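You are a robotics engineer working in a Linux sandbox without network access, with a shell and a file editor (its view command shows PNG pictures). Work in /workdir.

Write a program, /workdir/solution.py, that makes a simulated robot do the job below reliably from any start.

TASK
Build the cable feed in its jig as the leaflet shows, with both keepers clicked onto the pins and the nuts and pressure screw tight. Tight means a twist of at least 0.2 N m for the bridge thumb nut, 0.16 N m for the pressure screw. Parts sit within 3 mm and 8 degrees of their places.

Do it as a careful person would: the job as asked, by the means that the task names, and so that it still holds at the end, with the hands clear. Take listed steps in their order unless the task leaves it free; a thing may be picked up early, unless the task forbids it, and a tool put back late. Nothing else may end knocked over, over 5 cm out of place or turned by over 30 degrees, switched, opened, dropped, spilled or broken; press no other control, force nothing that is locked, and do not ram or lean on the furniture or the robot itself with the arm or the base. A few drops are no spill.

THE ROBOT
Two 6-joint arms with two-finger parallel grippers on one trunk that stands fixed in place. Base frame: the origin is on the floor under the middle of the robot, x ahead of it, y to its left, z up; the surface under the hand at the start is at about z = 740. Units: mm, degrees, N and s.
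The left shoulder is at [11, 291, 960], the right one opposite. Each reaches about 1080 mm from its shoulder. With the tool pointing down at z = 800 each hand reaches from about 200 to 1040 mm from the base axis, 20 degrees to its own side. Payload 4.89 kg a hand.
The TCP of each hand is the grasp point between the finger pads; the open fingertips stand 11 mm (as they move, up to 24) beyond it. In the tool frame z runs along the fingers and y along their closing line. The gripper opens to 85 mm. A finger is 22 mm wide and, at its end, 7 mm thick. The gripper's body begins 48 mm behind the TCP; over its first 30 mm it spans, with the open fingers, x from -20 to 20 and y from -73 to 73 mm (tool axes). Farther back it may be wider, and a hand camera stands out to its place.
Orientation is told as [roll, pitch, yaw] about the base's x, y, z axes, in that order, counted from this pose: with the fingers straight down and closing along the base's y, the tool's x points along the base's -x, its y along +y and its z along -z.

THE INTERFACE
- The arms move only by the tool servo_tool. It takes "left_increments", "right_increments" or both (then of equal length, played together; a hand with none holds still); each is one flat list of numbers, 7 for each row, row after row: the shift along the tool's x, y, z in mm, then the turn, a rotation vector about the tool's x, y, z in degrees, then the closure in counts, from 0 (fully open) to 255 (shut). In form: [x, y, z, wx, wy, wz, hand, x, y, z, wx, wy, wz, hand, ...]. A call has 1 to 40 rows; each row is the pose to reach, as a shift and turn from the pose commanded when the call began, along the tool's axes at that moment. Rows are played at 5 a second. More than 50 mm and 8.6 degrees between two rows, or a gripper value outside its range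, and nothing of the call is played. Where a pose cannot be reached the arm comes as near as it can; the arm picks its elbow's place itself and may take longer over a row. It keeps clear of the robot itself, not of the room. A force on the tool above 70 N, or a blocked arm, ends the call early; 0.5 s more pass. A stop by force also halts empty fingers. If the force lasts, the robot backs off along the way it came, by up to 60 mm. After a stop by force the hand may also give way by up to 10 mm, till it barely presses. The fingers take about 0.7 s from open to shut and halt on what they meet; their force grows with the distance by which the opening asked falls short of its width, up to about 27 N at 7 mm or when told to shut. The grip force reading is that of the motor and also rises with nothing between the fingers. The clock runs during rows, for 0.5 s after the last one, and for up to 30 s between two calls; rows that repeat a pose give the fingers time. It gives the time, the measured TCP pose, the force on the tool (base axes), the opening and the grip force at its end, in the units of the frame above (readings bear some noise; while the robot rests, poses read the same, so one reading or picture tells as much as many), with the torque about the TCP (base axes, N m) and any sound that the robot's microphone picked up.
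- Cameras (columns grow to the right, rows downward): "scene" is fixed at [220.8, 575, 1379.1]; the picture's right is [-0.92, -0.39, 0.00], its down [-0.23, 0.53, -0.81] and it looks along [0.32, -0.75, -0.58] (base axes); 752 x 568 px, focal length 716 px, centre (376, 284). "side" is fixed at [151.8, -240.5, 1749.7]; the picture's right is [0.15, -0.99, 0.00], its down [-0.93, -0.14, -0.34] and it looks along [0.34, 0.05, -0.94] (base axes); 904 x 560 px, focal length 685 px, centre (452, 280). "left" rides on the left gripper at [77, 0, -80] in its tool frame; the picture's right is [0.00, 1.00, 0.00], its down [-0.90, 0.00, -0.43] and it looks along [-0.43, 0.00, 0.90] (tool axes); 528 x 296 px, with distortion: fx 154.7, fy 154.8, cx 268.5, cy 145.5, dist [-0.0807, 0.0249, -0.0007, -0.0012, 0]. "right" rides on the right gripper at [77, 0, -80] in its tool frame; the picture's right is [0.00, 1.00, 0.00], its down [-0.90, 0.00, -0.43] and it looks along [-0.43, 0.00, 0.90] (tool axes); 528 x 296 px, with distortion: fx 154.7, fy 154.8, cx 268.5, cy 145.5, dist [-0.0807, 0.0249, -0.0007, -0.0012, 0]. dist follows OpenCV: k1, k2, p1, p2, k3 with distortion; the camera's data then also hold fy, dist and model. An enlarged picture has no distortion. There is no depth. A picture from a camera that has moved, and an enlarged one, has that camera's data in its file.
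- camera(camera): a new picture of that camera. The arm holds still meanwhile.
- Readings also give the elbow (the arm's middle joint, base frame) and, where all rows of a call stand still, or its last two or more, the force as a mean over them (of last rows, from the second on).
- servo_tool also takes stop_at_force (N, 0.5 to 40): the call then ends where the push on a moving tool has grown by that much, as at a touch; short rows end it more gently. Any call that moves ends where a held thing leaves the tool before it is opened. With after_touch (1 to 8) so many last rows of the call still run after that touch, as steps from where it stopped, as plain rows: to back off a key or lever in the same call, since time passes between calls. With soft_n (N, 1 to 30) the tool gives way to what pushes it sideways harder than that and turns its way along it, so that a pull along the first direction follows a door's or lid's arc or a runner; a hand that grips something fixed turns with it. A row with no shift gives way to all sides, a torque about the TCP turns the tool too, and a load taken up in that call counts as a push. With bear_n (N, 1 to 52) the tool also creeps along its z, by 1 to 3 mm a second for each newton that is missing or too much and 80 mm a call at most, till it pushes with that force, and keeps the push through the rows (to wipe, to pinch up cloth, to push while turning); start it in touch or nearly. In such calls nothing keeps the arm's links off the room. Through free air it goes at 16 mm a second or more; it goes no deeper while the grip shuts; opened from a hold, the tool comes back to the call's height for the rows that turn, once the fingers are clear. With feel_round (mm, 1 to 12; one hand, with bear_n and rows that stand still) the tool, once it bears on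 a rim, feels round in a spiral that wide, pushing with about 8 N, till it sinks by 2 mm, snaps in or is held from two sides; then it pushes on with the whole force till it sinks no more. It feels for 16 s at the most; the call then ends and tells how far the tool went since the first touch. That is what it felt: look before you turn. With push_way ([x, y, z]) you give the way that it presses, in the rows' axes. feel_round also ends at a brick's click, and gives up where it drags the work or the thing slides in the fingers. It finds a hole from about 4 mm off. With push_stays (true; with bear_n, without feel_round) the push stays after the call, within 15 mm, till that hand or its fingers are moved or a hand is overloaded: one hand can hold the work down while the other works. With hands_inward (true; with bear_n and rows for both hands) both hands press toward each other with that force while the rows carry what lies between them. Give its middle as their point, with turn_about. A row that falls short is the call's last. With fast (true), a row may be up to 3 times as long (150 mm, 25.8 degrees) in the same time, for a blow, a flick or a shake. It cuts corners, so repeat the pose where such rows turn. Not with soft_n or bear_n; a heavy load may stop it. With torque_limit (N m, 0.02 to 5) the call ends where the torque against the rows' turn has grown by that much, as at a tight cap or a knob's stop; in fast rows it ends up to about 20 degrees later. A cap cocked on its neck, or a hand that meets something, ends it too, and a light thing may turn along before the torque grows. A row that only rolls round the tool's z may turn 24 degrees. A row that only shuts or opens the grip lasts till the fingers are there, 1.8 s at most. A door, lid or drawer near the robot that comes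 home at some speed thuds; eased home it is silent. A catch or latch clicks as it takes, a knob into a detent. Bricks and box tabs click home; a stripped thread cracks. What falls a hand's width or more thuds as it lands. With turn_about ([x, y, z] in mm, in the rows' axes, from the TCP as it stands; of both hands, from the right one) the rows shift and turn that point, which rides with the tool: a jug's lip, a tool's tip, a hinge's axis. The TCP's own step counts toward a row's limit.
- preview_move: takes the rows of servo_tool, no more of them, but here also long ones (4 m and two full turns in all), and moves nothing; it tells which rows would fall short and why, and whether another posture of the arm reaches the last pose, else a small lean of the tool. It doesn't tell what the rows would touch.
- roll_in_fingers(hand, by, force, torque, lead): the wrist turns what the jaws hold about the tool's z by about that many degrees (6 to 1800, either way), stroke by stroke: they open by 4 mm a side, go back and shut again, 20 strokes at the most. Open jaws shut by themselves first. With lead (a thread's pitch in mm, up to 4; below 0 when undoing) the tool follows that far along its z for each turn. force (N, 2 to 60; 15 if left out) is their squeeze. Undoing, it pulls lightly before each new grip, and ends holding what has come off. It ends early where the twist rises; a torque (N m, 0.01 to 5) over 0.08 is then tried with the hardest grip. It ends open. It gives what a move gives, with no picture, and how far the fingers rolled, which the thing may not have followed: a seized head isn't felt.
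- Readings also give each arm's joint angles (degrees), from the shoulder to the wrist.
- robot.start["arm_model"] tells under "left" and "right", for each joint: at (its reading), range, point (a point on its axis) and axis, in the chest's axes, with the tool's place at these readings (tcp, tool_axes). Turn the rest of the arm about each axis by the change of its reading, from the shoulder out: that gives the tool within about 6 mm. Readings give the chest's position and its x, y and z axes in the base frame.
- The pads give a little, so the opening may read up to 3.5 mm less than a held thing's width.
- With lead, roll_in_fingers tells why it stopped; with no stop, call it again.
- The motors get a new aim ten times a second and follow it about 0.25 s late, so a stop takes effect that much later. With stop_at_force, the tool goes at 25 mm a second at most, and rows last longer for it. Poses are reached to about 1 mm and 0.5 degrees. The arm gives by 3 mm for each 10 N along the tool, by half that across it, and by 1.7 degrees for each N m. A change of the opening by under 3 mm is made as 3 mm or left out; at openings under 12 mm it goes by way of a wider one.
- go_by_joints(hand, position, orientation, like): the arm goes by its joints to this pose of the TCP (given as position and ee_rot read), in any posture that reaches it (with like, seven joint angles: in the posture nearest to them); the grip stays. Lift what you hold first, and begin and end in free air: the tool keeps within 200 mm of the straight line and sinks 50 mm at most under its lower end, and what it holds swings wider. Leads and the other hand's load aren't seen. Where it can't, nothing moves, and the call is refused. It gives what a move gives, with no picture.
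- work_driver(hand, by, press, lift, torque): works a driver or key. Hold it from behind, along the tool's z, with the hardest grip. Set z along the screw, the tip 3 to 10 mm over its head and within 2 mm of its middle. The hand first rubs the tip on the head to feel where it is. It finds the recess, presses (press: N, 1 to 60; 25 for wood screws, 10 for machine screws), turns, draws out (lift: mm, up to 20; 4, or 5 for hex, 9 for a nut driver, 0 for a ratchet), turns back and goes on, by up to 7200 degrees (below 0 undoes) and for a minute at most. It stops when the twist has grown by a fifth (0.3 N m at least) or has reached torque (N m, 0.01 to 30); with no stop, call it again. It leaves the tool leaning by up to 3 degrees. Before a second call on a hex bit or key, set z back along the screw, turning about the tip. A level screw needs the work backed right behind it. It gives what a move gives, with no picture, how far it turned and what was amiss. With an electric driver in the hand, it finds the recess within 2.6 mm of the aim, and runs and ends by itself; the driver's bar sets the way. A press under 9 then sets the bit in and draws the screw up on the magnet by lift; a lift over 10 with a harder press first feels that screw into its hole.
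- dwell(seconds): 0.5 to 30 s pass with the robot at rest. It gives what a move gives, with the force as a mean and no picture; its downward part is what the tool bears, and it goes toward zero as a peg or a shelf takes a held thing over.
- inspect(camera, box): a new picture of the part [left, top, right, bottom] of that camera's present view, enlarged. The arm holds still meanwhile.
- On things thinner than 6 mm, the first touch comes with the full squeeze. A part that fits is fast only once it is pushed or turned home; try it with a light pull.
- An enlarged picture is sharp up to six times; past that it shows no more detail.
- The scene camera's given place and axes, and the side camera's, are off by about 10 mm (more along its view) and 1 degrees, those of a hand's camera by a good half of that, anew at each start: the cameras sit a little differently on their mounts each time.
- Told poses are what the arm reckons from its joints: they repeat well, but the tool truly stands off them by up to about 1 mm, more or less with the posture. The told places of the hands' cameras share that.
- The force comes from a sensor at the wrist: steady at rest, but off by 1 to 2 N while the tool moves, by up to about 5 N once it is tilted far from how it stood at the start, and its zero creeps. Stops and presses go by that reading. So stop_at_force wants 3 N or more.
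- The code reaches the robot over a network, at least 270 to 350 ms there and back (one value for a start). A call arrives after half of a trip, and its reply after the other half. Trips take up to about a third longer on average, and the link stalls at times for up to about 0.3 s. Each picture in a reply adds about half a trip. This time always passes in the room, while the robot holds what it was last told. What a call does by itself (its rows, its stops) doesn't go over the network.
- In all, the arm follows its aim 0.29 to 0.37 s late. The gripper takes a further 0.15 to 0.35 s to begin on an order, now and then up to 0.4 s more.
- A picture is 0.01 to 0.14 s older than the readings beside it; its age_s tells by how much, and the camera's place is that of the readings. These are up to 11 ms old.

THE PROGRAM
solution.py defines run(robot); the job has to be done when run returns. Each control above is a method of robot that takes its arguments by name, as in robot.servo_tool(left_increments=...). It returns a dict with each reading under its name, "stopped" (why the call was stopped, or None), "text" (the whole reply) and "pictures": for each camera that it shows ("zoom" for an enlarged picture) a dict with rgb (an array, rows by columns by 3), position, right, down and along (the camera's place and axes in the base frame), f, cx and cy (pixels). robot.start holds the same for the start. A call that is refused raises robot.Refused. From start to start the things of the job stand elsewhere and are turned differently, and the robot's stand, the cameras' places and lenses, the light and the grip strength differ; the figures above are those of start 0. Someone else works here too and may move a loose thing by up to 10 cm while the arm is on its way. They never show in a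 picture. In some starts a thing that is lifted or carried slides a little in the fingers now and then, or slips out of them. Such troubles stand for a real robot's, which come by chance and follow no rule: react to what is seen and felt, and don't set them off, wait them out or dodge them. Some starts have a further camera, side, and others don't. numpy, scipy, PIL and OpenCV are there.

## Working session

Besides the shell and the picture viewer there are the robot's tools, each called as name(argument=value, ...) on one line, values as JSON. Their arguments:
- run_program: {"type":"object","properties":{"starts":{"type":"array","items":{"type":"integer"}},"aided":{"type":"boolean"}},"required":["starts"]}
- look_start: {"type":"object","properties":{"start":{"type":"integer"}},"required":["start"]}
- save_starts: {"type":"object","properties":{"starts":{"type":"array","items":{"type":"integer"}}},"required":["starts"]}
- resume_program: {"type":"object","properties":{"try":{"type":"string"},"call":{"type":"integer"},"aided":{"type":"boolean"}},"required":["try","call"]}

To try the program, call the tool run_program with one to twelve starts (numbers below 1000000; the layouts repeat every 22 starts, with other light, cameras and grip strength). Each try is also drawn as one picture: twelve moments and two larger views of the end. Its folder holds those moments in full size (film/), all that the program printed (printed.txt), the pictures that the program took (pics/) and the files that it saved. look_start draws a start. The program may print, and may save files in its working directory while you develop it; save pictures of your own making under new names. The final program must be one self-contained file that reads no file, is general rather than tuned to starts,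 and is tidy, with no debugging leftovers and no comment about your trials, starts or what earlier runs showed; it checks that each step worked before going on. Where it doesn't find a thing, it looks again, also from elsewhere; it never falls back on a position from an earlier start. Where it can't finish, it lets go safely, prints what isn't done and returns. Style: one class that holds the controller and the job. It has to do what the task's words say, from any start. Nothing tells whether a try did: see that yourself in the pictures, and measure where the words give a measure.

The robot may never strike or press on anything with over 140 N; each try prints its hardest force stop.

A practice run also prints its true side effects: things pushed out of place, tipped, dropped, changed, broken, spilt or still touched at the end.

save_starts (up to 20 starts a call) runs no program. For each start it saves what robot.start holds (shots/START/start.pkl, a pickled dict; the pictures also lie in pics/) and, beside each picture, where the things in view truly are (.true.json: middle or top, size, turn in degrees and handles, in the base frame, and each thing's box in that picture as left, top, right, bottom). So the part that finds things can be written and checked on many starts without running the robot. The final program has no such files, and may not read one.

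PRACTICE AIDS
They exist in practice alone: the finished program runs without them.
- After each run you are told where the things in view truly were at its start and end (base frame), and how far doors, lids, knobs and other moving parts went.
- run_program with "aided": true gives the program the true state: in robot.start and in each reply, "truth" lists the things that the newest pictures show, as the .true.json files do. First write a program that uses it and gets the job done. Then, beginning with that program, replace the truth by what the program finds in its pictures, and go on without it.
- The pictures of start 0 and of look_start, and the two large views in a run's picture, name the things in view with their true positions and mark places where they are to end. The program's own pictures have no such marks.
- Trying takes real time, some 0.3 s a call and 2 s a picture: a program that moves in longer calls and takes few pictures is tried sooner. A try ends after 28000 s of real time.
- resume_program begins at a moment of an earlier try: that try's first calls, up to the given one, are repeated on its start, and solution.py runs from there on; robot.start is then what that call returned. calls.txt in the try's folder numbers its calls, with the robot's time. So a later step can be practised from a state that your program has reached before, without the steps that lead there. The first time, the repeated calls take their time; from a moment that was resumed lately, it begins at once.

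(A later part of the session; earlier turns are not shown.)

```bash
cd /workdir; cat src/f_class.py
```

```text
ATTEMPTS = 6


def counts_for(width):
    return int(np.clip(round((85.2 - width) * 3), 0, 255))


def placed(parts):
    return [(part.kind.body, part.pose) for part in parts]


def is_home(part, seat):
    askew = angle(part.pose[:3, 2], Z) if part.kind.twist else alike(part.kind, part.pose, seat)
    return gap(part.pose, seat)[0] < 2.4 and askew < 6


class CableFeed:
    """Builds the cable feed with two arms and their cameras. A step that goes wrong raises RuntimeError."""

    def __init__(self, robot):
        self.robot = robot
        self.reply = robot.start
        self.left, self.right = self.hands = [self.new_hand("left", 1), self.new_hand("right", -1)]
        self.loose, self.fitted, self.heard = [], [], ""
        self.heights = heights_of(np.zeros((len(GRID_X), len(GRID_Y))))

    def new_hand(self, name, side):
        """What is known of a hand: base takes its readings to the jig's frame, lens corrects its camera's told pose."""
        hand = Record(name=name, side=side, base=np.eye(4), lens=np.eye(4), counts=0, wood=None, load=None,
                      parked=False, settled=3, optics=self.robot.start["pictures"][name])
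        hand.aim = self.told(hand)
        hand.mount = inverse(hand.aim) @ make_view(hand.optics).told
        return hand

    # ------------------------------------------------------------ readings and motion

    def read(self, hand, what):
        return np.array(self.reply[f"{hand.name}_{what}"], float)

    def told(self, hand):
        return pose(self.read(hand, "position"),
                    Rotation.from_euler("xyz", self.read(hand, "ee_rot"), degrees=True).as_matrix() @ DOWN)

    def tool(self, hand):
        return hand.base @ self.told(hand)

    def aimed(self, hand):
        return hand.base @ hand.aim

    def width(self, hand):
        return float(self.read(hand, "width"))

    def other(self, hand):
        return self.left if hand is self.right else self.right

    def nearer(self, T):
        return self.left if T[1, 3] > 0 else self.right

    def holder(self):
        return next((hand for hand in self.hands if hand.load), None)

    def command(self, control, **arguments):
        self.reply = getattr(self.robot, control)(**arguments)
        self.heard += " ".join(line for line in self.reply["text"].splitlines() if line.startswith("heard"))

    def rows(self, hand, poses):
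        back = inverse(self.aimed(hand))
        return {hand.name + "_increments": [float(n) for T in poses for n in (*(back @ T)[:3, 3], *turn_of(back @ T), hand.counts)]}

    def lose_track(self, hand):
        hand.aim, hand.settled = self.told(hand), 0

    def track(self, hand):
        """In free air, draws the pose that the hand is thought to aim at toward the one that it reads."""
        error = inverse(hand.aim) @ self.told(hand)
        if np.linalg.norm(error[:3, 3]) > 1.5:
            hand.settled = 0
        hand.settled = min(hand.settled + 1, 4)
        hand.aim = hand.aim @ nudge(np.r_[error[:3, 3], turn_of(error)] / hand.settled)

    def play(self, hand, poses, **options):
        """Runs the tool through poses; False if the robot stopped on the way."""
        hand.parked = False
        for first in range(0, len(poses), 40):
            batch = poses[first:first + 40]
            self.command("servo_tool", **self.rows(hand, batch), **options)
            hand.aim = inverse(hand.base) @ batch[-1]
            self.trace(hand, options)  # DEV
            if self.reply["stopped"]:
                self.lose_track(hand)
                return False
        return True

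    def move(self, hand, goal, stride=35, **options):
        return self.play(hand, between(self.aimed(hand), goal, stride), **options)

    def glide(self, hand, poses):
        """Runs through poses in free air, where nothing should stop the hand or take its load."""
        for _ in range(2):
            arrived = self.play(hand, poses)
            self.check_load(hand)
            self.track(hand)
            if arrived and gap(self.tool(hand), poses[-1])[0] < 3:
                return
            print("glide missed", self.tool(hand)[:3, 3], poses[-1][:3, 3], self.reply["text"].replace("\n", " | ")[:700])  # DEV
            if not arrived:
                break
            poses = between(self.aimed(hand), poses[-1], 15)
        raise RuntimeError(f"the {hand.name} hand was held up")

    def trim(self, hand, goal):
        """Takes out what little the hand stands off a pose."""
        for _ in range(3):
            self.lose_track(hand)
            print("   trim", (self.tool(hand) - goal)[:3, 3], turn_of(self.tool(hand) @ inverse(goal)))  # DEV
            off, askew = gap(self.tool(hand), goal)
            if off < 0.25 and askew < 0.25:
                return
            self.play(hand, [goal] * 2)

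    def ease(self, hand):
        """Gives way by as much as the arm is strained, so that it barely presses."""
        R = self.told(hand)[:3, :3]
        force = R.T @ self.read(hand, "wrist_force")
        if np.linalg.norm(force) > 3:
            self.play(hand, [self.aimed(hand) @ pose(force * (0.15, 0.15, 0.3))] * 2)
        self.lose_track(hand)

    def route(self, hand, start, goal):
        """Poses from start to goal by way of a height at which the hand and its load pass over everything."""
        points = gripper(round(self.width(hand))).skin[::5]
        if hand.load:
            points = np.vstack([points, carry(hand.load.grip, hand.load.kind.body.skin[::5])])

        def raised(T):
            there = carry(T, points)
            return shifted(T, Z * max(0, (np.maximum(TRAVEL_Z, height_at(self.heights, there) + 20) - there[:, 2]).max()))

        over = [raised(T) for T in between(raised(start), raised(goal), 32, 7)]
        rise = between(start, raised(start), 25) if gap(start, raised(start))[0] > 0 else []
        fall = between(over[-1], goal, 18) if gap(goal, over[-1])[0] > 0 else []
        return rise + rise[-1:] + over + over[-1:] + fall

    def travel(self, hand, goal):
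        self.glide(hand, self.route(hand, self.aimed(hand), goal))

    def reaches(self, hand, poses):
        picks = sorted({*np.linspace(0, len(poses) - 1, 14).astype(int)})
        text = self.robot.preview_move(**self.rows(hand, [poses[i] for i in picks]))["text"]
        print("preview", text.replace("\n", " | ")[:400]) if "hand would fall short" in text else 0  # DEV
        return "hand would fall short" not in text

    def set_jaws(self, hand, width):
        hand.counts = counts_for(width)
        self.play(hand, [self.aimed(hand)] * 2)

    def park(self, hand):
        if not hand.parked:
            self.travel(hand, upright((-100, hand.side * 430, 300)))
            hand.parked = True

    # ------------------------------------------------------------ looking

    def look(self, hand, point, span):
        """An enlarged picture from the hand's camera that takes in about `span` mm round a point."""
        optics = hand.optics
        ahead = carry(inverse(self.tool(hand) @ hand.mount @ hand.lens), point)
        slope = ahead[:2] / max(ahead[2], 1)
        square = slope @ slope
        bend = 1 + optics["dist"][0] * square + optics["dist"][1] * square ** 2
        size = np.array(optics["rgb"].shape[1::-1])
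        half = size / 2 / np.clip(size[1] * max(ahead[2], 1) / (optics["f"] * span), 1, 6)
        middle = np.clip((optics["cx"], optics["cy"]) + optics["f"] * bend * slope, half, size - half)
        box = [int(round(n)) for n in (*(middle - half), *(middle + half))]
        view = make_view(self.robot.inspect(camera=hand.name, box=box)["pictures"]["zoom"])
        view.eye, view.wood, view.point = hand.base @ view.told @ hand.lens, hand.wood, np.array(point, float)
        view.hand = gripper(round(self.width(hand))).jaws, self.tool(hand)
        return view

    def viewpoint(self, hand, point, away, yaw=0.0, pitch=0.0):
        """The tool pose from which the camera sees a point straight ahead, clear of the fingers."""
        R = turn(Z * yaw) @ turn(Y * pitch) @ DOWN
        sight = R @ hand.mount[:3, :3] @ unit((0, -0.2, 1))
        return pose(point - away * sight - R @ hand.mount[:3, 3], R)

    def find_bench(self, hand):
        """Finds the board from high up and takes the jig's frame from it, roughly."""
        for x, y, yaw in ((520, 0, 0), (440, 120, 15), (620, 120, -15)):
            spot = np.array([x, hand.side * y, BOARD_HEIGHT])
            self.move(hand, self.viewpoint(hand, spot, 450, yaw, 10))
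            board = find_board(self.look(hand, spot, 740))
            if board:
                hand.base, hand.wood = inverse(board.pose), board.wood
                return
        raise RuntimeError("the board is not in sight")

    def calibrate(self, hand):
        """Looks at the jig from several sides to learn where it stands and how the camera sits on the hand."""
        middle, views, sights = 40 * Z, [], []
        for away, yaw, pitch in ((300, 0, 10), (240, 0, -15), (230, 0, 30), (250, 90, 0), (260, -90, 0),
                                 (230, 50, 25), (330, -45, -10)):
            self.move(hand, self.viewpoint(hand, middle, away, yaw, pitch))
            print("calib pose", gap(self.tool(hand), self.aimed(hand)), self.reply["text"].replace("\n", " | ")[:700]) if gap(self.tool(hand), self.aimed(hand))[0] > 2 else 0  # DEV
            self.track(hand)
            view = self.look(hand, middle, 216)
            guesses = [pose(Z * z, turn(Z * twist)) for z in (-9, 0, 9) for twist in (-4, 0, 4)]
            fits = [refine([view], JIG, T, [20, 20, 20, 2, 2, 5], (4, 3, 2, 1.5, 1, 0.6))
                    for _, T in search([view], JIG, guesses, 42, grain=1.5)[:3]]
            T, found = max(fits, key=lambda fit: fit[1])
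            if found > 0.4:
                views.append(view)
                sights.append(inverse(view.eye) @ T)
        if len(views) < 4:
            raise RuntimeError("the jig is not in sight")
        corners = JIG.points[::150]

        def place(x):
            return [inverse(hand.base @ view.told @ nudge(x[:6])) @ nudge(x[6:]) for view in views]

        def misses(x):
            return np.concatenate([(carry(A, corners) - carry(B, corners)).ravel() for A, B in zip(place(x), sights)])

        x = least_squares(misses, np.zeros(12), loss="soft_l1").x
        hiding = [[(view.hand[0], inverse(view.eye) @ view.hand[1])] for view in views]
        x, found, _ = fit_edges(views, JIG, place, x, [15, 15, 15, 2, 2, 2, 50, 50, 20, 0.2, 0.2, 9], (1.5, 1, 0.7, 0.5), hiding)
        hand.lens, hand.base = nudge(x[:6]), inverse(nudge(x[6:])) @ hand.base
        print("calib", hand.name, len(views), x[:6], round(found, 2), "jig at", inverse(hand.base)[:3, 3], turn_of(inverse(hand.base)))  # DEV

    # ------------------------------------------------------------ finding the parts

    def survey(self, lap=0):
        """Looks the bench over for all the parts that are not fitted yet, from other places in each round."""
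        views = []
        for hand in sorted(self.hands, key=lambda hand: hand.parked):
            self.park(self.other(hand))
            hand.counts = 0
            for x, y in ((-100, 90), (-100, 290), (80, 290), (80, 90)):
                spot = np.array([x, hand.side * y, 0.0])
                start = spot + (-45 * (lap % 2), hand.side * 55 * (lap % 3), 0)
                self.travel(hand, self.viewpoint(hand, start, 340 + 30 * lap, 0, 5))
                views.append(self.look(hand, start + Y * hand.side * (20 if y < 200 else -20), 340 + 70 * lap))
        self.loose, taken = take_stock(views, [kind for kind, _ in STEPS[len(self.fitted):]], self.fitted)
        self.heights = heights_of(taken)
        print("survey", lap, [(p.kind.name.split()[1], p.pose[:3, 3].round().astype(int).tolist(), round(p.pose[2, 2], 1), round(p.score, 2)) for p in self.loose])  # DEV

    def examine(self, hand, part):
        """Looks at a part closely from two sides; gives what lies there, or None."""
        spot, views = part.pose[:3, 3], []
        self.park(self.other(hand))
        for offset in ((0, -90, 0), (-50, 90, 0)):
            self.travel(hand, shifted(self.viewpoint(hand, spot, 270), offset))
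            views.append(self.look(hand, spot, 60 + 1.9 * part.kind.radius))
        group = next(group for group in LOOKALIKES if any(kind is part.kind for kind in group))
        find = likeliest(recognise(views, kind, spot[:2], 9, 0.6, [part.pose] * (kind is part.kind)) for kind in group)
        find = polish(views, find)
        print("examine", part.kind.name, "->", find.kind.name, find.pose[:3, 3], find.pose[2, :3], round(find.score, 2), round(find.found, 2))  # DEV
        return find if find.score > 0.62 and find.found > 0.45 else None

    def locate(self, kind):
        """A loose part of a kind, closely looked at."""
        for lap in range(4):
            for part in sorted((part for part in self.loose if part.kind is kind), key=lambda part: abs(part.pose[1, 3])):
                find = self.examine(self.nearer(part.pose), part)
                self.loose = [other for other in self.loose if other is not part] + [find] * (find is not None)
                if find and find.kind is kind:
                    return find
            if lap < 3:
                self.survey(lap)
        raise RuntimeError(f"no {kind.name} is in sight")

    # ------------------------------------------------------------ taking the parts

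    def obstacles(self, but=None):
        return FIXTURES + placed(part for part in self.loose + self.fitted if part is not but)

    def check_load(self, hand):
        if hand.load and self.width(hand) < max(hand.load.width - 4.5, 1.2):
            name, hand.load = hand.load.kind.name, None
            raise RuntimeError(f"the {name} slipped out of the fingers")

    def clasp(self, hand, kind, hold, grip):
        """Shuts the fingers on a part and makes sure that they have it."""
        self.set_jaws(hand, 0)
        print("clasp", kind.name, hold.width, self.width(hand))  # DEV
        if not max(hold.width - 4, 1.2) < self.width(hand) < hold.width + 2.5:
            self.set_jaws(hand, hold.width + 12)
            self.move(hand, backed(self.aimed(hand), STAND_OFF), 10)
            raise RuntimeError(f"the fingers missed the {kind.name}")
        hand.load = Record(kind=kind, grip=grip, width=hold.width, chances=2 * any(hold is other for other in kind.holds))

    def reach_for(self, hand, kind, goal):
        if not self.move(hand, goal, 5, stop_at_force=7):
            self.move(hand, backed(goal, STAND_OFF), 10)
            raise RuntimeError(f"something was in the way to the {kind.name}")

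    def grasp(self, hand, part, plan):
        """Shuts a hand on a part as planned, after a last look from just over it."""
        kind, hand.counts = part.kind, counts_for(plan.opening)
        self.park(self.other(hand))
        self.travel(hand, backed(plan.tool, STAND_OFF))
        view, screens = self.look(hand, part.pose[:3, 3], 35 + 1.8 * kind.radius), self.obstacles(part)
< truncated lines 304-367 >
... and self.reaches(taker, self.route(taker, self.aimed(taker), wait) + [offer @ relative])):
                break
        else:
            raise RuntimeError(f"the {kind.name} cannot be passed on")
        print("meeting", heading, attitude(offer), attitude(wait))  # DEV
        self.travel(giver, offer)
        taker.counts = counts_for(hold.width + 10)
        self.travel(taker, backed(wait, 70))
        self.glide(taker, between(backed(wait, 70), wait, 15))
        self.check_load(giver)
        grip = inverse(relative) @ giver.load.grip
        self.sight_load(giver)
        goal = self.tool(giver) @ giver.load.grip @ inverse(grip)
        self.move(taker, backed(goal, STAND_OFF - 10))
        self.reach_for(taker, kind, goal)
        self.clasp(taker, kind, hold, grip)
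        width, giver.load = giver.load.width, None
        self.set_jaws(giver, width + 9)
        self.glide(giver, between(offer, backed(offer, 40), 10) + between(backed(offer, 40), backed(offer, 120), 30))
        self.park(giver)
        self.check_load(taker)
        return taker

    def set_down(self, hand):
        """Lays the hand's part on a free spot, as it rests most readily, and lets go of it."""
        load, kind = hand.load, hand.load.kind
        self.park(self.other(hand))
        spot = free_spot(kind, self.obstacles(), self.heights, hand.side)
        poses = np.array([shifted(T @ twin, spot) for T in resting_poses(kind) for twin in kind.twins[::1 if kind.axis is None else 2]])
        leans, yaws = leans_and_yaws(poses @ inverse(load.grip))
        askew = np.array([alike(kind, T, np.eye(4)) for T in poses])
        for T in poses[np.argsort(leans + askew / 10 + 100 * (np.abs(yaws) > 105))][:200]:
            if room_for(T @ inverse(load.grip), load.width + 9, self.obstacles() + FLOORS, self.heights) > 1.5:
                break
        goal = T @ inverse(load.grip)
        self.travel(hand, shifted(goal, 12 * Z))
        self.move(hand, shifted(goal, -3 * Z), 1.5, stop_at_force=4)
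        print("set down", spot, attitude(goal), T[2, :3], self.tool(hand)[:3, 3] - goal[:3, 3])  # DEV
        self.loose.append(Record(kind=kind, pose=T, score=1.0))
        self.let_go(hand)

    def let_go(self, hand):
        self.ease(hand)
        width, hand.load = hand.load.width, None
        self.set_jaws(hand, max(width + 9, self.width(hand)))
        self.glide(hand, between(self.aimed(hand), backed(self.aimed(hand), 30), 10))

    def choose_grasp(self, part, purposes):
        """The hand, the plan and the first of the purposes for which a part can be got at."""
        near = self.nearer(part.pose)
        for hand, purpose in itertools.product((near, self.other(near)), purposes):
            for plan in plan_grasps(part, purpose, self.obstacles(part) + FLOORS, self.heights)[:6]:
                if self.reaches(hand, self.route(hand, self.aimed(hand), backed(plan.tool, STAND_OFF)) + [plan.tool]):
                    print("plan", hand.name, purpose, round(plan.cost, 1), plan.opening, attitude(plan.tool))  # DEV
                    return hand, plan, purpose
        raise RuntimeError(f"the {part.kind.name} cannot be got at")

    def take(self, kind):
        """Gets a part of a kind into a hand, held the way it is to be fitted; gives that hand."""
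        for _ in range(3):
            part = self.locate(kind)
            hand, plan, purpose = self.choose_grasp(part, ("fit", "pass", "shift"))
            self.grasp(hand, part, plan)
            self.glide(hand, between(self.aimed(hand), shifted(self.aimed(hand), 24 * Z), 8))
            if purpose != "shift":
                return hand if purpose == "fit" else self.hand_over(hand)
            self.set_down(hand)
        raise RuntimeError(f"the {kind.name} cannot be taken the right way")

    # ------------------------------------------------------------ fitting the parts

    def best_twin(self, hand, seat):
        """Of the poses that are the same to the part in its seat, the one that suits the hand best."""
        load, kind = hand.load, hand.load.kind
        tools = seat @ kind.twins @ inverse(load.grip)
        leans, yaws = leans_and_yaws(tools)
        costs = leans / 8 + np.abs(yaws) / 60 + 0.5 * tools[:, 1, 0] * np.sign(seat[1, 3]) + 100 * (np.abs(yaws) > 115)
        rooms = {i: room_for(shifted(tools[i], -kind.way * kind.drop), load.width + 9, self.obstacles(), self.heights)
                 for i in np.argsort(costs)[:8]}
        best = min(rooms, key=lambda i: costs[i] - min(rooms[i], 2))
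        print("twin", attitude(tools[best]), "room", round(rooms[best], 1))  # DEV
        return kind.twins[best]

    def sight_jig(self, hand, seat, screens):
        """Looks at the jig round a seat; gives the view and the jig's pose as this hand finds it from here."""
        view = self.look(hand, (*seat[:2, 3] / 2, max(seat[2, 3] * 0.8, 45)), 150)
        T, found = refine([view], JIG, np.eye(4), [1.2, 1.2, 0.3, 0.1, 0.1, 0.3], FINE, screens + placed(self.fitted))
        print("jig seen", hand.name, round(found, 2), T[:3, 3], turn_of(T))  # DEV
        self.sketch(view, (JIG, T), screens=screens + placed(self.fitted))  # DEV
        return view, T if found > 0.4 else np.eye(4)

    def align(self, hand, home, out):
        """Measures the held part and its seat, and sets the part `out` mm before it; gives the pose that seats it."""
        load, kind = hand.load, hand.load.kind
        self.watch(hand)
        held = [(gripper(round(load.width)), self.tool(hand)), (kind.body, self.tool(hand) @ load.grip)]
        (near, T), (far, theirs) = (self.sight_jig(looker, home, held) for looker in (hand, self.other(hand)))
        far.eye = T @ inverse(theirs) @ far.eye
        self.sight_load(hand, (np.eye(4), T @ inverse(theirs)))
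        for part in self.fitted:
            if part.kind is CARRIERS.get(kind.name):
                screens = held + FIXTURES + placed(other for other in self.fitted if other is not part)
                own, found = refine([near, far], part.kind.body, T @ part.pose, [1.5, 1.5, 0.3, 0.3, 0.3, 1.5], FINE, screens)
                print("carrier seen", round(found, 2), own[:3, 3], turn_of(own))  # DEV
                T = own @ inverse(part.kind.seats[0]) if found > 0.4 else T
        goal = T @ home @ inverse(load.grip)
        self.glide(hand, between(self.aimed(hand), shifted(goal, -kind.way * out), 4))
        self.trim(hand, shifted(goal, -kind.way * out))
        return goal

    def line_up(self, hand, seat):
        """Brings the part before its seat; gives the tool pose that would seat it."""
        load, kind = hand.load, hand.load.kind
        home = seat @ self.best_twin(hand, seat)
        waiting = shifted(home @ inverse(load.grip), -kind.way * (kind.hover + 6))
        if gap(self.tool(hand), waiting)[0] > 25:
            self.park(self.other(hand))
            self.travel(hand, waiting)
        return self.align(hand, home, kind.hover - 3)

    def take_again(self, part, seat):
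        """Takes hold of a part that is not home and sets it straight; gives the hand and its pose that would seat it."""
        hand, plan, _ = self.choose_grasp(part, ("fit",))
        self.grasp(hand, part, plan)
        home = pose(seat[:3, 3], part.pose[:3, :3]) if part.kind.twist else spun_like(part.kind, seat, part.pose)
        goal = home @ inverse(hand.load.grip)
        self.move(hand, shifted(goal, -part.kind.way * self.shortfall(hand, goal)), 1, stop_at_force=10)
        return hand, goal

    def shortfall(self, hand, goal):
        return float((goal[:3, 3] - self.tool(hand)[:3, 3]) @ hand.load.kind.way)

    def press(self, hand, force, rows=3, **options):
        """Bears on the part along its way with a force."""
        way = self.aimed(hand)[:3, :3].T @ hand.load.kind.way
        self.play(hand, [self.aimed(hand)] * rows, bear_n=force, push_way=[float(n) for n in way], **options)
        self.ease(hand)
        self.check_load(hand)

    def back_out(self, hand, goal, trouble):
        """Draws the part out of its seat again and gives up on this go."""
        hand.load.chances -= 1
        self.move(hand, shifted(goal, -hand.load.kind.way * hand.load.kind.hover), 4)
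        raise RuntimeError(trouble)

    def insert(self, hand, goal):
        """Slides the part in as far as it goes freely, feeling round wherever it is caught before that."""
        kind = hand.load.kind
        for _ in range(3):
            ahead = self.shortfall(hand, goal) - (kind.drop or -2.5)
            self.move(hand, shifted(self.aimed(hand), kind.way * ahead), 2, stop_at_force=6)
            self.check_load(hand)
            print("insert", self.tool(hand)[:3, 3] - goal[:3, 3], turn_of(self.tool(hand) @ inverse(goal)))  # DEV
            if self.shortfall(hand, goal) > kind.drop + kind.catch + 2:
                self.press(hand, 8, feel_round=3)
                print("felt", self.tool(hand)[:3, 3] - goal[:3, 3], turn_of(self.tool(hand) @ inverse(goal)))  # DEV
            if self.shortfall(hand, goal) < kind.drop + kind.catch + 2:
                return
        self.back_out(hand, goal, f"the {kind.name} does not go in")

    def click_on(self, hand, goal):
        """Presses a keeper down on its pin till it snaps."""
        for force in (18, 28, 38, None):
            if "snap" in self.heard or "click" in self.heard:
                return
            if force is None:
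                self.back_out(hand, goal, "the pin keeper does not click")
            self.press(hand, force, 10)
            print("pressed", force, self.tool(hand)[:3, 3] - goal[:3, 3])  # DEV

    def tighten(self, hand, goal):
        """Turns a nut or the screw till the wrist feels its twist, and unwinds the wrist; False if it never does."""
        load, wrist = hand.load, self.read(hand, "joint angles")[-1]
        self.ease(hand)
        for _ in range(5):
            self.command("roll_in_fingers", hand=hand.name, by=1800, lead=PITCH, torque=load.kind.twist)
            self.lose_track(hand)
            print("rolled", self.tool(hand)[:3, 3] - goal[:3, 3], attitude(self.tool(hand))[6], self.width(hand), self.reply["text"].split("chest axes")[-1].replace("\n", " | ")[-150:])  # DEV
            if self.reply["stopped"]:
                break
        tight = "torque asked for" in (self.reply["stopped"] or "")
        self.set_jaws(hand, max(load.width + 13, self.width(hand)))
        wound = self.read(hand, "joint angles")[-1] - wrist
        self.play(hand, [self.aimed(hand) @ spin(Z * by) for by in np.linspace(0, -wound, 18)])
        return tight

    def put_in(self, hand, goal):
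        """Works the hand's part home and lets go of it; False if it should be tight and is not."""
        kind, self.heard = hand.load.kind, ""
        self.insert(hand, goal)
        if kind is KEEPER:
            self.click_on(hand, goal)
        secure = not kind.twist or self.tighten(hand, goal)
        self.let_go(hand)
        return secure

    def check_seat(self, hand, kind, seat):
        """Looks at a seat from two sides; gives the part that is in it or on the way into it, or None."""
        views, screens = [], FIXTURES + placed(self.fitted)
        self.park(self.other(hand))
        for offset in ((30, -70, 0), (-30, 70, 0)):
            self.travel(hand, shifted(self.viewpoint(hand, seat[:3, 3], 290 - 0.85 * seat[2, 3]), offset))
            views.append(self.look(hand, seat[:3, 3], 45 + 1.6 * kind.radius))
        seats = [seat @ spin(Z * by) for by in range(0, 60 if kind is SCREW else 1, 6)]
        lane = [shifted(T, -kind.way * out) for T in seats for out in range(0, kind.hover, 2)]
        finds = []
        for poses, reach, favour in ((seats, 0, 0.08), (lane, 2, 0)):
            lead = finds_of(views, kind, poses, reach, 0.4, screens)[0]
            T, found = refine(views, kind.body, lead.pose, [2, 2, 2, 3, 3, 3], (2, *FINE), screens)
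            finds.append(finds_of(views, kind, [T], 0, 0.4, screens)[0])
            print("seated", kind.name, round(found, 2), round(finds[-1].score, 2), T[:3, 3] - seat[:3, 3], turn_of(T))  # DEV
            finds[-1].score += found + favour
        part = likeliest(finds)
        for view in views: self.sketch(view, (kind.body, part.pose), screens=screens)  # DEV
        return part if part.score > 1.0 else None

    # ------------------------------------------------------------ the job

    def attempt(self, kind, seat, first):
        """One go at fitting a part, from whatever state the last go has left; gives the part once it is home."""
        part = None
        if self.holder() and not self.holder().load.chances:
            self.set_down(self.holder())
        elif not self.holder() and not first:
            part = self.check_seat(self.nearer(seat), kind, seat)
            if part is None:
                self.survey()
            elif is_home(part, seat) and not kind.twist:
                return part
        if part:
            hand, goal = self.take_again(part, seat)
        else:
            hand = self.holder() or self.take(kind)
            goal = self.line_up(hand, seat)
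        if not self.put_in(hand, goal):
            raise RuntimeError(f"the {kind.name} is not tight")
        part = self.check_seat(hand, kind, seat)
        if part is None or not is_home(part, seat):
            raise RuntimeError(f"the {kind.name} is not in its place")
        return part

    def step(self, kind, seat):
        for count in range(ATTEMPTS):
            try:
                self.attempt(kind, seat, count == 0)
                return self.fitted.append(Record(kind=kind, pose=seat))
            except (RuntimeError, self.robot.Refused) as trouble:
                print(f"Trouble: {trouble}.")
        raise RuntimeError(f"the {kind.name} could not be fitted")

    def prepare(self):
        self.move(self.right, upright((450, -520, 1060)))
        for hand in self.hands:
            self.find_bench(hand)
            self.calibrate(hand)
            self.park(hand)
        self.survey()

    def withdraw(self):
        """Lays down whatever the hands still hold and takes them clear of the work."""
        for hand in sorted(self.hands, key=lambda hand: hand.load is None):
            try:
                if hand.load:
                    self.set_down(hand)
                if hand.wood is not None:
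                    self.park(hand)
            except (RuntimeError, self.robot.Refused) as trouble:
                print(f"Trouble: {trouble}.")

    def build(self):
        try:
            self.prepare()
            for kind, seat in STEPS:
                self.step(kind, seat)
            print("The cable feed is built.")
        except (RuntimeError, self.robot.Refused) as trouble:
            print(f"Stopped: {trouble}. Not fitted: {', '.join(kind.name for kind, _ in STEPS[len(self.fitted):])}.")
        self.withdraw()


def run(robot):
    CableFeed(robot).build()
```

```bash
cd /workdir; sed -n 296,372p src/f_class.py
```

```text
            raise RuntimeError(f"something was in the way to the {kind.name}")

    def grasp(self, hand, part, plan):
        """Shuts a hand on a part as planned, after a last look from just over it."""
        kind, hand.counts = part.kind, counts_for(plan.opening)
        self.park(self.other(hand))
        self.travel(hand, backed(plan.tool, STAND_OFF))
        view, screens = self.look(hand, part.pose[:3, 3], 35 + 1.8 * kind.radius), self.obstacles(part)
        seen = finds_of([view], kind, [part.pose], 5, 0.45, [view.hand, *screens])[0]
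        T, found = refine([view], kind.body, seen.pose, [2, 2, 0.3, 0.4, 0.4, 3], FINE, screens)
        print("last look", round(seen.score, 2), round(found, 2), T[:3, 3] - part.pose[:3, 3], turn_of(T @ inverse(part.pose)))  # DEV
        self.sketch(view, (kind.body, T))  # DEV
        if found < 0.4:
            raise RuntimeError(f"the {kind.name} is no longer where it was")
        grip = inverse(plan.tool) @ part.pose
        goal = spun_like(kind, T, part.pose) @ inverse(grip)
        self.move(hand, backed(goal, STAND_OFF - 10))
        self.reach_for(hand, kind, goal)
        self.clasp(hand, kind, plan.hold, grip)
        self.loose = [other for other in self.loose if other is not part]

    def sight_load(self, hand, corrections=(np.eye(4), np.eye(4))):
        """Measures with both hands' cameras how a part sits in the fingers; corrections mend the cameras' poses."""
        load, tool = hand.load, self.tool(hand)
        expected = tool @ load.grip
        views = [self.look(looker, expected[:3, 3], 34 + 1.7 * load.kind.radius) for looker in (hand, self.other(hand))]
        for view, correction in zip(views, corrections):
            view.eye = correction @ view.eye
        screens = [(gripper(round(load.width)), tool)] + FIXTURES + placed(self.fitted)
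        T, found = in_fingers(views, load, tool, screens)
        grip = inverse(tool) @ spun_like(load.kind, T, expected)
        print("in hand", round(found, 2), grip[:3, 3] - load.grip[:3, 3], turn_of(grip @ inverse(load.grip)))  # DEV
        for view in views: self.sketch(view, (load.kind.body, T), screens=screens)  # DEV
        if found < 0.4:
            load.chances = 0
            raise RuntimeError(f"the {load.kind.name} lies badly in the fingers")
        load.grip = grip

    def watch(self, hand):
        """Takes the other hand to where its camera best sees this hand's part from a second direction."""
        watcher, load, tool = self.other(hand), hand.load, self.tool(hand)
        T, holding = tool @ load.grip, (gripper(round(load.width)), tool)
        screens = [holding, (load.kind.body, T)] + FIXTURES + placed(self.fitted)

        def merit(place):
            eye, shown = (place @ watcher.mount)[:3, 3], 1
            points = carry(T, contour(load.kind.body, carry(inverse(T), eye))[0])
            for body, at in screens:
                shown *= open_to(body, carry(inverse(at), points), carry(inverse(at), eye))
            return shown.sum() * np.sin(np.radians(angle(eye - T[:3, 3], (tool @ hand.mount - T)[:3, 3])))

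        watcher.counts = 0
        places = [self.viewpoint(watcher, T[:3, 3], 300, -watcher.side * yaw, pitch)
                  for yaw in (105, 85, 60, 35) for pitch in (-45, -30)]
        for place in sorted(places, key=merit, reverse=True):
            way = self.route(watcher, self.aimed(watcher), place)
            if room_for(place, 85, [holding], self.heights) > 5 and self.reaches(watcher, way):
                print("watch", attitude(place), [round(merit(p)) for p in places])  # DEV
                return self.glide(watcher, way)
        raise RuntimeError(f"the {load.kind.name} cannot be seen in the fingers")

    def hand_over(self, giver):
        """Passes the part to the other hand, which takes it the way it is to be fitted."""
        taker, kind = self.other(giver), giver.load.kind
        point = np.array([-110, giver.side * 60, 240.0])
        for (hold, relative), heading in itertools.product(
                itertools.islice(receptions(kind, giver.load.grip, giver.load.width), 4), (0, 25, -25, 50, -50)):
            offer = meeting(relative, turn(Z * heading) @ (Y * -giver.side), point)
            wait = backed(offer @ relative, STAND_OFF)
            if (max(abs(attitude(T)[6]) for T in (offer, wait)) < 125
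                    and self.reaches(giver, self.route(giver, self.aimed(giver), offer))
                    and self.reaches(taker, self.route(taker, self.aimed(taker), wait) + [offer @ relative])):
                break
        else:
            raise RuntimeError(f"the {kind.name} cannot be passed on")
        print("meeting", heading, attitude(offer), attitude(wait))  # DEV
        self.travel(giver, offer)
```

```bash
cd /workdir; cat src/b_models.py
```

```text
# ---------------------------------------------------------------- the bench, in the jig's frame
# The origin lies on the board under the jig's middle; x points away from the robot, y to its left.

SIDES = (-1, 1)
BOARD_HEIGHT = 757.0
TABLE_Z = -17.0
POST_Y, POST_TOP = 57.0, 130.0
PIN_Y, PIN_Z = 21.0, 31.5
WALL_X, WALL_TOP = 25.0, 44.0
BOARD = (-150.0, 120.0, -330.0, 330.0)


def jig_shape():
    """The jig's frame with the feed's base in it."""
    items = bulk(-43.4, 43.4, -79.4, 79.4, 0, 7) + oblong(-43.4, 43.4, -79.4, 79.4, 7)
    items += bulk(-33.5, 33.5, -69.5, 69.5, 0, 9) + oblong(-33.5, 33.5, -69.5, 69.5, 9)
    items += loop((-25, -25, 12), (-25, 25, 12), (-25, 25, 21), (-25, -25, 21)) + bulk(-11, 11, -2.5, 2.5, 0, 30)
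    wall_top = [(11, 46), (25, 46), (25, 9), (21.4, 9), (21.4, 14.4), (14.6, 14.4), (14.6, 9), (11, 9)]
    for a, b in itertools.product(SIDES, SIDES):
        items += ring(2.9, (a * 38.9, b * 74.9, 7.3)) + bulk(a * 11, a * 25, b * 9, b * 46, 0, WALL_TOP)
        items += loop(*[(a * x, b * y, WALL_TOP) for x, y in wall_top])
        items += line((a * 25, b * 46, 9), (a * 25, b * 46, WALL_TOP))
        for x in (a * 11, a * 25):
            items += ring(4.4, (x, b * PIN_Y, PIN_Z), 0) + line((x, b * 9, 37), (x, b * 9, WALL_TOP))
        inner, outer = b * PIN_Y + a * 10.5, b * PIN_Y + a * 13.4
        items += bulk(25, 30.5, inner, outer, 0, 35) + oblong(25, 30.5, inner, outer, 35)
        items += line((30.5, inner, 20.3), (30.5, inner, 35)) + line((30.5, outer, 9), (30.5, outer, 35))
    for a in SIDES:
        items += bulk(a * 11, a * 25, -46, 46, 0, 37) + bulk(-11, 11, a * 39.5, a * 46, 0, 30)
        for x in (11, 14.6, 21.4, 25):
            items += line((a * x, -9, 37), (a * x, 9, 37))
        for y in (2.5, 39.5, 46):
            items += line((-10, a * y, 30), (10, a * y, 30))
        post = (0, a * POST_Y, 0)
        items += rod(5, 9, 105, post) + rod(4, 105, 129, post, rims=(False, False)) + ring(3, post + POST_TOP * Z)
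        y = a * PIN_Y
        items += bulk(25, 30.5, y - 10.5, y + 10.5, 0, 20.3) + line((30.5, y - 10.5, 20.3), (30.5, y + 10.5, 20.3))
    return shape(items)


def holders_shape():
    """The pegs, cradles and sockets that are fixed on the board."""
    items = rod(11.5, 0, 20, (2, -300, 0))
    for a in SIDES:
        for y in (-130, -185, -240):
            items += rod(4.5, 0, 11, (a * 28.5 - 3.5, y, 0))
        for y in (124, 191, 269):
            items += bulk(-107, -83, y + a * 13.5, y + a * 18.5, 0, 6)
        for x, y in itertools.product((-4, 31), (125, 175)):
            items += bulk(x - 3, x + 3, y + a * 4.5, y + a * 9, 0, 14)
    for y in (235, 293):
        items += bulk(-17, -3, y - 14.5, y + 14.5, 0, 8.5) + bulk(52.5, 67.5, y - 18.5, y + 18.5, 0, 8.5)
    return shape(items)


JIG = jig_shape()
HOLDERS = holders_shape()
FIXTURES = [(JIG, np.eye(4)), (HOLDERS, np.eye(4))]
FLOORS = [(shape(bulk(*BOARD, -60, -2) + bulk(-900, 900, -900, 900, -90, TABLE_Z - 2)), np.eye(4))]


# ---------------------------------------------------------------- the gripper, in the tool's frame

DOWN = np.diag([-1.0, 1.0, -1.0])


def finger_reach(width):
    """How far the fingertips stand beyond the TCP at this opening."""
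    return np.sqrt(57.15 ** 2 - (width / 2 - 5.5) ** 2) - 32.95


@functools.lru_cache(maxsize=None)
def gripper(width):
    """The hand at an opening: its whole body with points on its surface, and the jaws that its camera sees."""
    tip, half = finger_reach(width), width / 2
    fingers, links = [], []
    for a in SIDES:
        fingers += bulk(-11, 11, a * half, a * (half + 6.5), tip - 37.5, tip)
        fingers += bulk(-7.5, 7.5, a * half, a * (half + 13.5), tip - 37.5, tip - 6)
        links += bulk(-19.5, 19.5, a * (half + 1), a * (half + 30), -48, tip - 37.5)
        links += bulk(-15, 15, a * (half + 20), a * min(half + 50, 73), -48, tip - 46)
    rest = bulk(-20, 20, -73, 73, -80, -48) + bulk(-30, 30, -45, 45, -104, -66) + rod(45, -200, -104)
    rest += bulk(-56, -29, -18, 18, -122, -85) + bulk(63, 100, -22, 22, -118, -85)
    body = shape(fingers + links + rest)
    body.skin = np.vstack([skin(shape(fingers), 3.5), skin(shape(links + rest), 9)])
    body.jaws = shape(fingers + links)
    return body


# ---------------------------------------------------------------- the parts, each turned as it is when fitted

def roller_items(stubs):
    items = rod(17.45 if stubs else 17.9, -9.9, 9.9, axis=0)
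    for a in SIDES:
        items += ring(12.9, a * 9.9 * X, 0) + ring(8.3, a * 9.9 * X, 0)
        items += rod(4, a * 9.9, a * 20, axis=0) if stubs else ring(4.1, a * 9.9 * X, 0)
    return items


def pin_items():
    return (rod(7.8, -38, -24, axis=0) + rod(3.7, -24, 25.8, axis=0, rims=(False, True))
            + rod(2.7, 25.8, 32.2, axis=0, rims=(False, False)) + rod(3.2, 32.2, 36.5, axis=0) + ring(2.5, 38 * X, 0))


def keeper_items():
    items = bulk(-2.4, 2.4, -9.9, 9.9, -7.6, 19.5) + oblong(-2.4, 2.4, -9.9, 9.9, 19.5)
    for b in SIDES:
        items += bulk(-2.4, 2.4, b * 3.1, b * 9.9, -19, -7.6) + line((-2.4, b * 9.9, -19), (2.4, b * 9.9, -19))
        for a in SIDES:
            items += line(*[(a * 2.4, b * y, z) for y, z in ((9.9, 19.5), (9.9, -19), (3.1, -19), (3.1, -7.6), (0, -7.6))])
    return items


def guide_items():
    return block(-2.85, 2.85, -13.8, 13.8, -16.7, 16.7) + ring(8.6, 2.85 * X, 0) + ring(8.6, -2.85 * X, 0)


def bushing_items():
    return rod(10.9, 3, 12) + rod(6.7, -12, 3) + ring(5.2, 12 * Z) + ring(5.2, -12 * Z)


def nut_items():
    return rod(12.8, -5, 8) + rod(7, -8, -5) + ring(4.4, 8 * Z) + ring(4.4, -8 * Z)


def yoke_items():
    items = block(-23, 23, -70, 70, -8, 8)
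    window = [(0, 19.7), (10.8, 19.7), (10.8, 4.5), (20.7, 4.5), (20.7, 0)]
    for a in SIDES:
        items += rod(3, 8, 15, 26 * a * Y) + ring(7.3, (0, a * POST_Y, 8)) + ring(7.3, (0, a * POST_Y, -8))
        items += oblong(-10.8, 10.8, -19.7, 19.7, -8)[a + 1:a + 3]
        for b in SIDES:
            items += line(*[(a * x, b * y, 8) for x, y in window])
    return items


def hood_items():
    items = block(-16, 16, -33, 33, -10, 10) + oblong(-11.5, 11.5, -19.5, 19.5, -10)
    return items + ring(3.5, (0, 26, -10)) + ring(3.5, (0, -26, -10))


def bridge_items():
    items = block(-13, 13, -70, 70, -5, 5) + rod(11, 5, 8.7) + ring(4, 8.7 * Z)
    return items + [ring(4.3, (0, a * POST_Y, b * 5))[0] for a in SIDES for b in SIDES]


def screw_items():
    t = np.radians(np.arange(0, 360, 5))
    radius = 19.7 - 2.8 * (1 - np.cos(6 * t))
    items = rod(14, -7, 7, rims=(False, False)) + rod(8.7, -13, -7) + rod(3.8, -31.7, -13)
    for z in (-7, 7):
        items += loop(*np.c_[radius * np.cos(t), radius * np.sin(t), np.full(len(t), z)])
    return items + [rod(3.5, -7, 7, turn(Z * 60 * k) @ (16 * X))[0] for k in range(6)]


def hold(width, closing, tips, approach, cost):
    """A grip on a part: the tool's pose in the part's frame when its fingertips meet at the given point."""
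    frame = np.column_stack([np.cross(closing, approach), closing, approach])
    return Record(width=width, tool=pose(tips - finger_reach(width) * approach, frame), cost=cost)


def fitting_holds(width, closing, *tips):
    """The grips that a part can be fitted with, the deep and central ones being the best."""
    return [hold(width, closing, np.array(at), -Z, 0.6 * (at[2] - tips[0][2]) + 0.15 * abs(at[1])) for at in tips]


def passing_holds(*sites):
    """Grips from all sides on sites, each a width, a closing line and a middle, by which a part can be handed over."""
    holds = []
    for (width, closing, middle), lean, aside, depth in itertools.product(sites, range(0, 360, 15), (0, -6, 6), (10, 6, 3.5)):
        approach = turn(closing * lean) @ Z
        tips = middle + depth * approach + aside * np.cross(closing, approach)
        holds += [hold(width, a * closing, tips, approach, 0.3 * (10 - depth) + 0.2 * abs(aside)) for a in SIDES]
    return holds


def part_kind(name, items, colours, rests, seats, holds, sites, hover, drop=0.0, catch=0.0, twist=0.0, way=-Z,
              axis=None, turns=(Z * 180,), homes=()):
    """A kind of part.

    Rests are its directions that may point up when it lies loose; homes are the places that the holders have for it.
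    It goes into its seats along its way, from as far off as hover, and is let go as far off as drop.
    A snap or a thread takes it as far off as catch; a thread is tightened to twist (N m).
    Turns, and any turn about its axis, leave it the same.
    """
    body = shape(items, 1.0)
    body.skin = skin(body, 3)
    spins = [np.eye(3)] if axis is None else [turn(axis * 15 * k) for k in range(24)]
    twins = np.array([pose(R=turn(vector) @ R) for vector in (0 * Z, *turns) for R in spins])
    return Record(name=name, body=body, outline=shape(items, 2.5), colours=colours.split(), rests=rests, axis=axis,
                  twins=twins, radius=np.linalg.norm(body.skin, axis=1).max(), holds=fitting_holds(*holds), sites=sites,
                  seats=[pose(seat) for seat in seats], homes=[pose(home) for home in homes], hover=hover, drop=drop,
                  catch=catch, twist=twist, way=way)


def both(x, y, z):
    return [(x, y, z), (x, -y, z)]


ROLLER = part_kind("lower roller", roller_items(False), "grey black red", (Z, X), both(0, PIN_Y, 30.2),
                   (20, X, (0, 0, 7), (0, 0, 10)), [(36, Y, 0 * Z)], hover=39, drop=8, axis=X)
PIN = part_kind("axle pin", pin_items(), "grey black", ((-1, 0, 13), X), both(-0.5, PIN_Y, 31),
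                (16, Y, (-36.5, 0, -6), (-36.5, 0, -3.5)), [(8, Y, 10 * X)], hover=70, way=X, axis=X, turns=(),
                homes=[(14, 125, 13), (14, 175, 13)])
KEEPER = part_kind("pin keeper", keeper_items(), "yellow", (Z, X, Y, -Z), both(28.2, PIN_Y, 41.7),
                   (20, Y, (0, 0, 6)), [(20, Y, -7 * Z), (5, X, -7 * Z)], hover=30, catch=4,
                   homes=[(-9.5, 235, 19.5), (-9.5, 293, 19.5)])
SLEEVE = part_kind("spring sleeve", rod(9.9, -27, 27) + ring(5.4, 27 * Z) + ring(5.4, -27 * Z), "blue", (Z, X),
                   both(0, POST_Y, 37), (20, X, (0, 0, 15), (0, 0, 20)), [(20, X, -13 * Z)], hover=128, drop=10,
                   axis=Z, turns=(X * 180,))
GUIDE = part_kind("cable guide", guide_items(), "copper", (Z, X, Y), [(18, 0, 46.8), (-18, 0, 46.8)],
                  (5.7, X, (0, 0, 8)), [(27.6, Y, -10 * Z), (5.7, X, -10 * Z)], hover=22, drop=7.5,
                  turns=(Z * 180, X * 180, Y * 180), homes=[(60, 235, 17), (60, 293, 17)])
YOKE = part_kind("roller yoke", yoke_items(), "grey black", (Z, -Z, X), [(0, 0, 72)],
                 (46, X, (0, 0, -4), (0, 0, 0)), [(46, X, 40 * Y)], hover=74)
TOP_ROLLER = part_kind("top roller", roller_items(True), "grey black red", (Z, (14, 0, 10)), [(0, 0, 74.6)],
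                       (20, X, (0, 0, 7), (0, 0, 10)), [(35, Y, 0 * Z)], hover=31, axis=X)
BUSHING = part_kind("post bushing", bushing_items(), "copper", (Z, -Z, (15, 0, 4)), both(0, POST_Y, 77.8),
                    (22, X, (0, 0, 4.5), (0, 0, 7)), [(13.4, X, -8 * Z), (22, X, 7.5 * Z)], hover=73, axis=Z, turns=())
HOOD = part_kind("roller hood", hood_items(), "red", (Z, -Z, X, Y), [(0, 0, 90.6)],
                 (32, X, (0, 0, -4), (0, 0, 2), *both(0, 15, -4), *both(0, 15, 2)), [(32, X, 26 * Y)], hover=23)
BRIDGE = part_kind("feed bridge", bridge_items(), "black", (Z, -Z, X), [(0, 0, 111.2)],
                   (26, X, (0, 0, -3.5), (0, 0, -1)), [(26, X, 40 * Y)], hover=33, homes=[(85, -185, 11)])
NUT = part_kind("thumb nut", nut_items(), "yellow", (Z, -Z, X), both(0, POST_Y, 124.2),
                (26, X, (0, 0, -3), (0, 0, 1)), [(26, X, -5 * Z)], hover=23, catch=7, twist=0.3, axis=Z, turns=())
SCREW = part_kind("pressure screw", screw_items(), "black", (Z, -Z, (25, 0, 13)), [(0, 0, 132.6)],
                  (35, Y, (0, 0, -6), (0, 0, -2)), [(8, X, -24 * Z)], hover=27, catch=9.5, twist=0.25,
                  turns=[Z * 60 * k for k in range(1, 6)])
LOOKALIKES = ((BRIDGE,), (YOKE,), (SCREW,), (HOOD,), (SLEEVE,), (ROLLER, TOP_ROLLER), (PIN,), (NUT, KEEPER), (BUSHING, GUIDE))
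STEPS = [(kind, seat) for kind in (ROLLER, PIN, KEEPER, SLEEVE, GUIDE, YOKE, TOP_ROLLER, BUSHING, HOOD, BRIDGE, NUT, SCREW)
         for seat in kind.seats]
CARRIERS = {TOP_ROLLER.name: YOKE, HOOD.name: YOKE, SCREW.name: BRIDGE}
PITCH = 1.25
```

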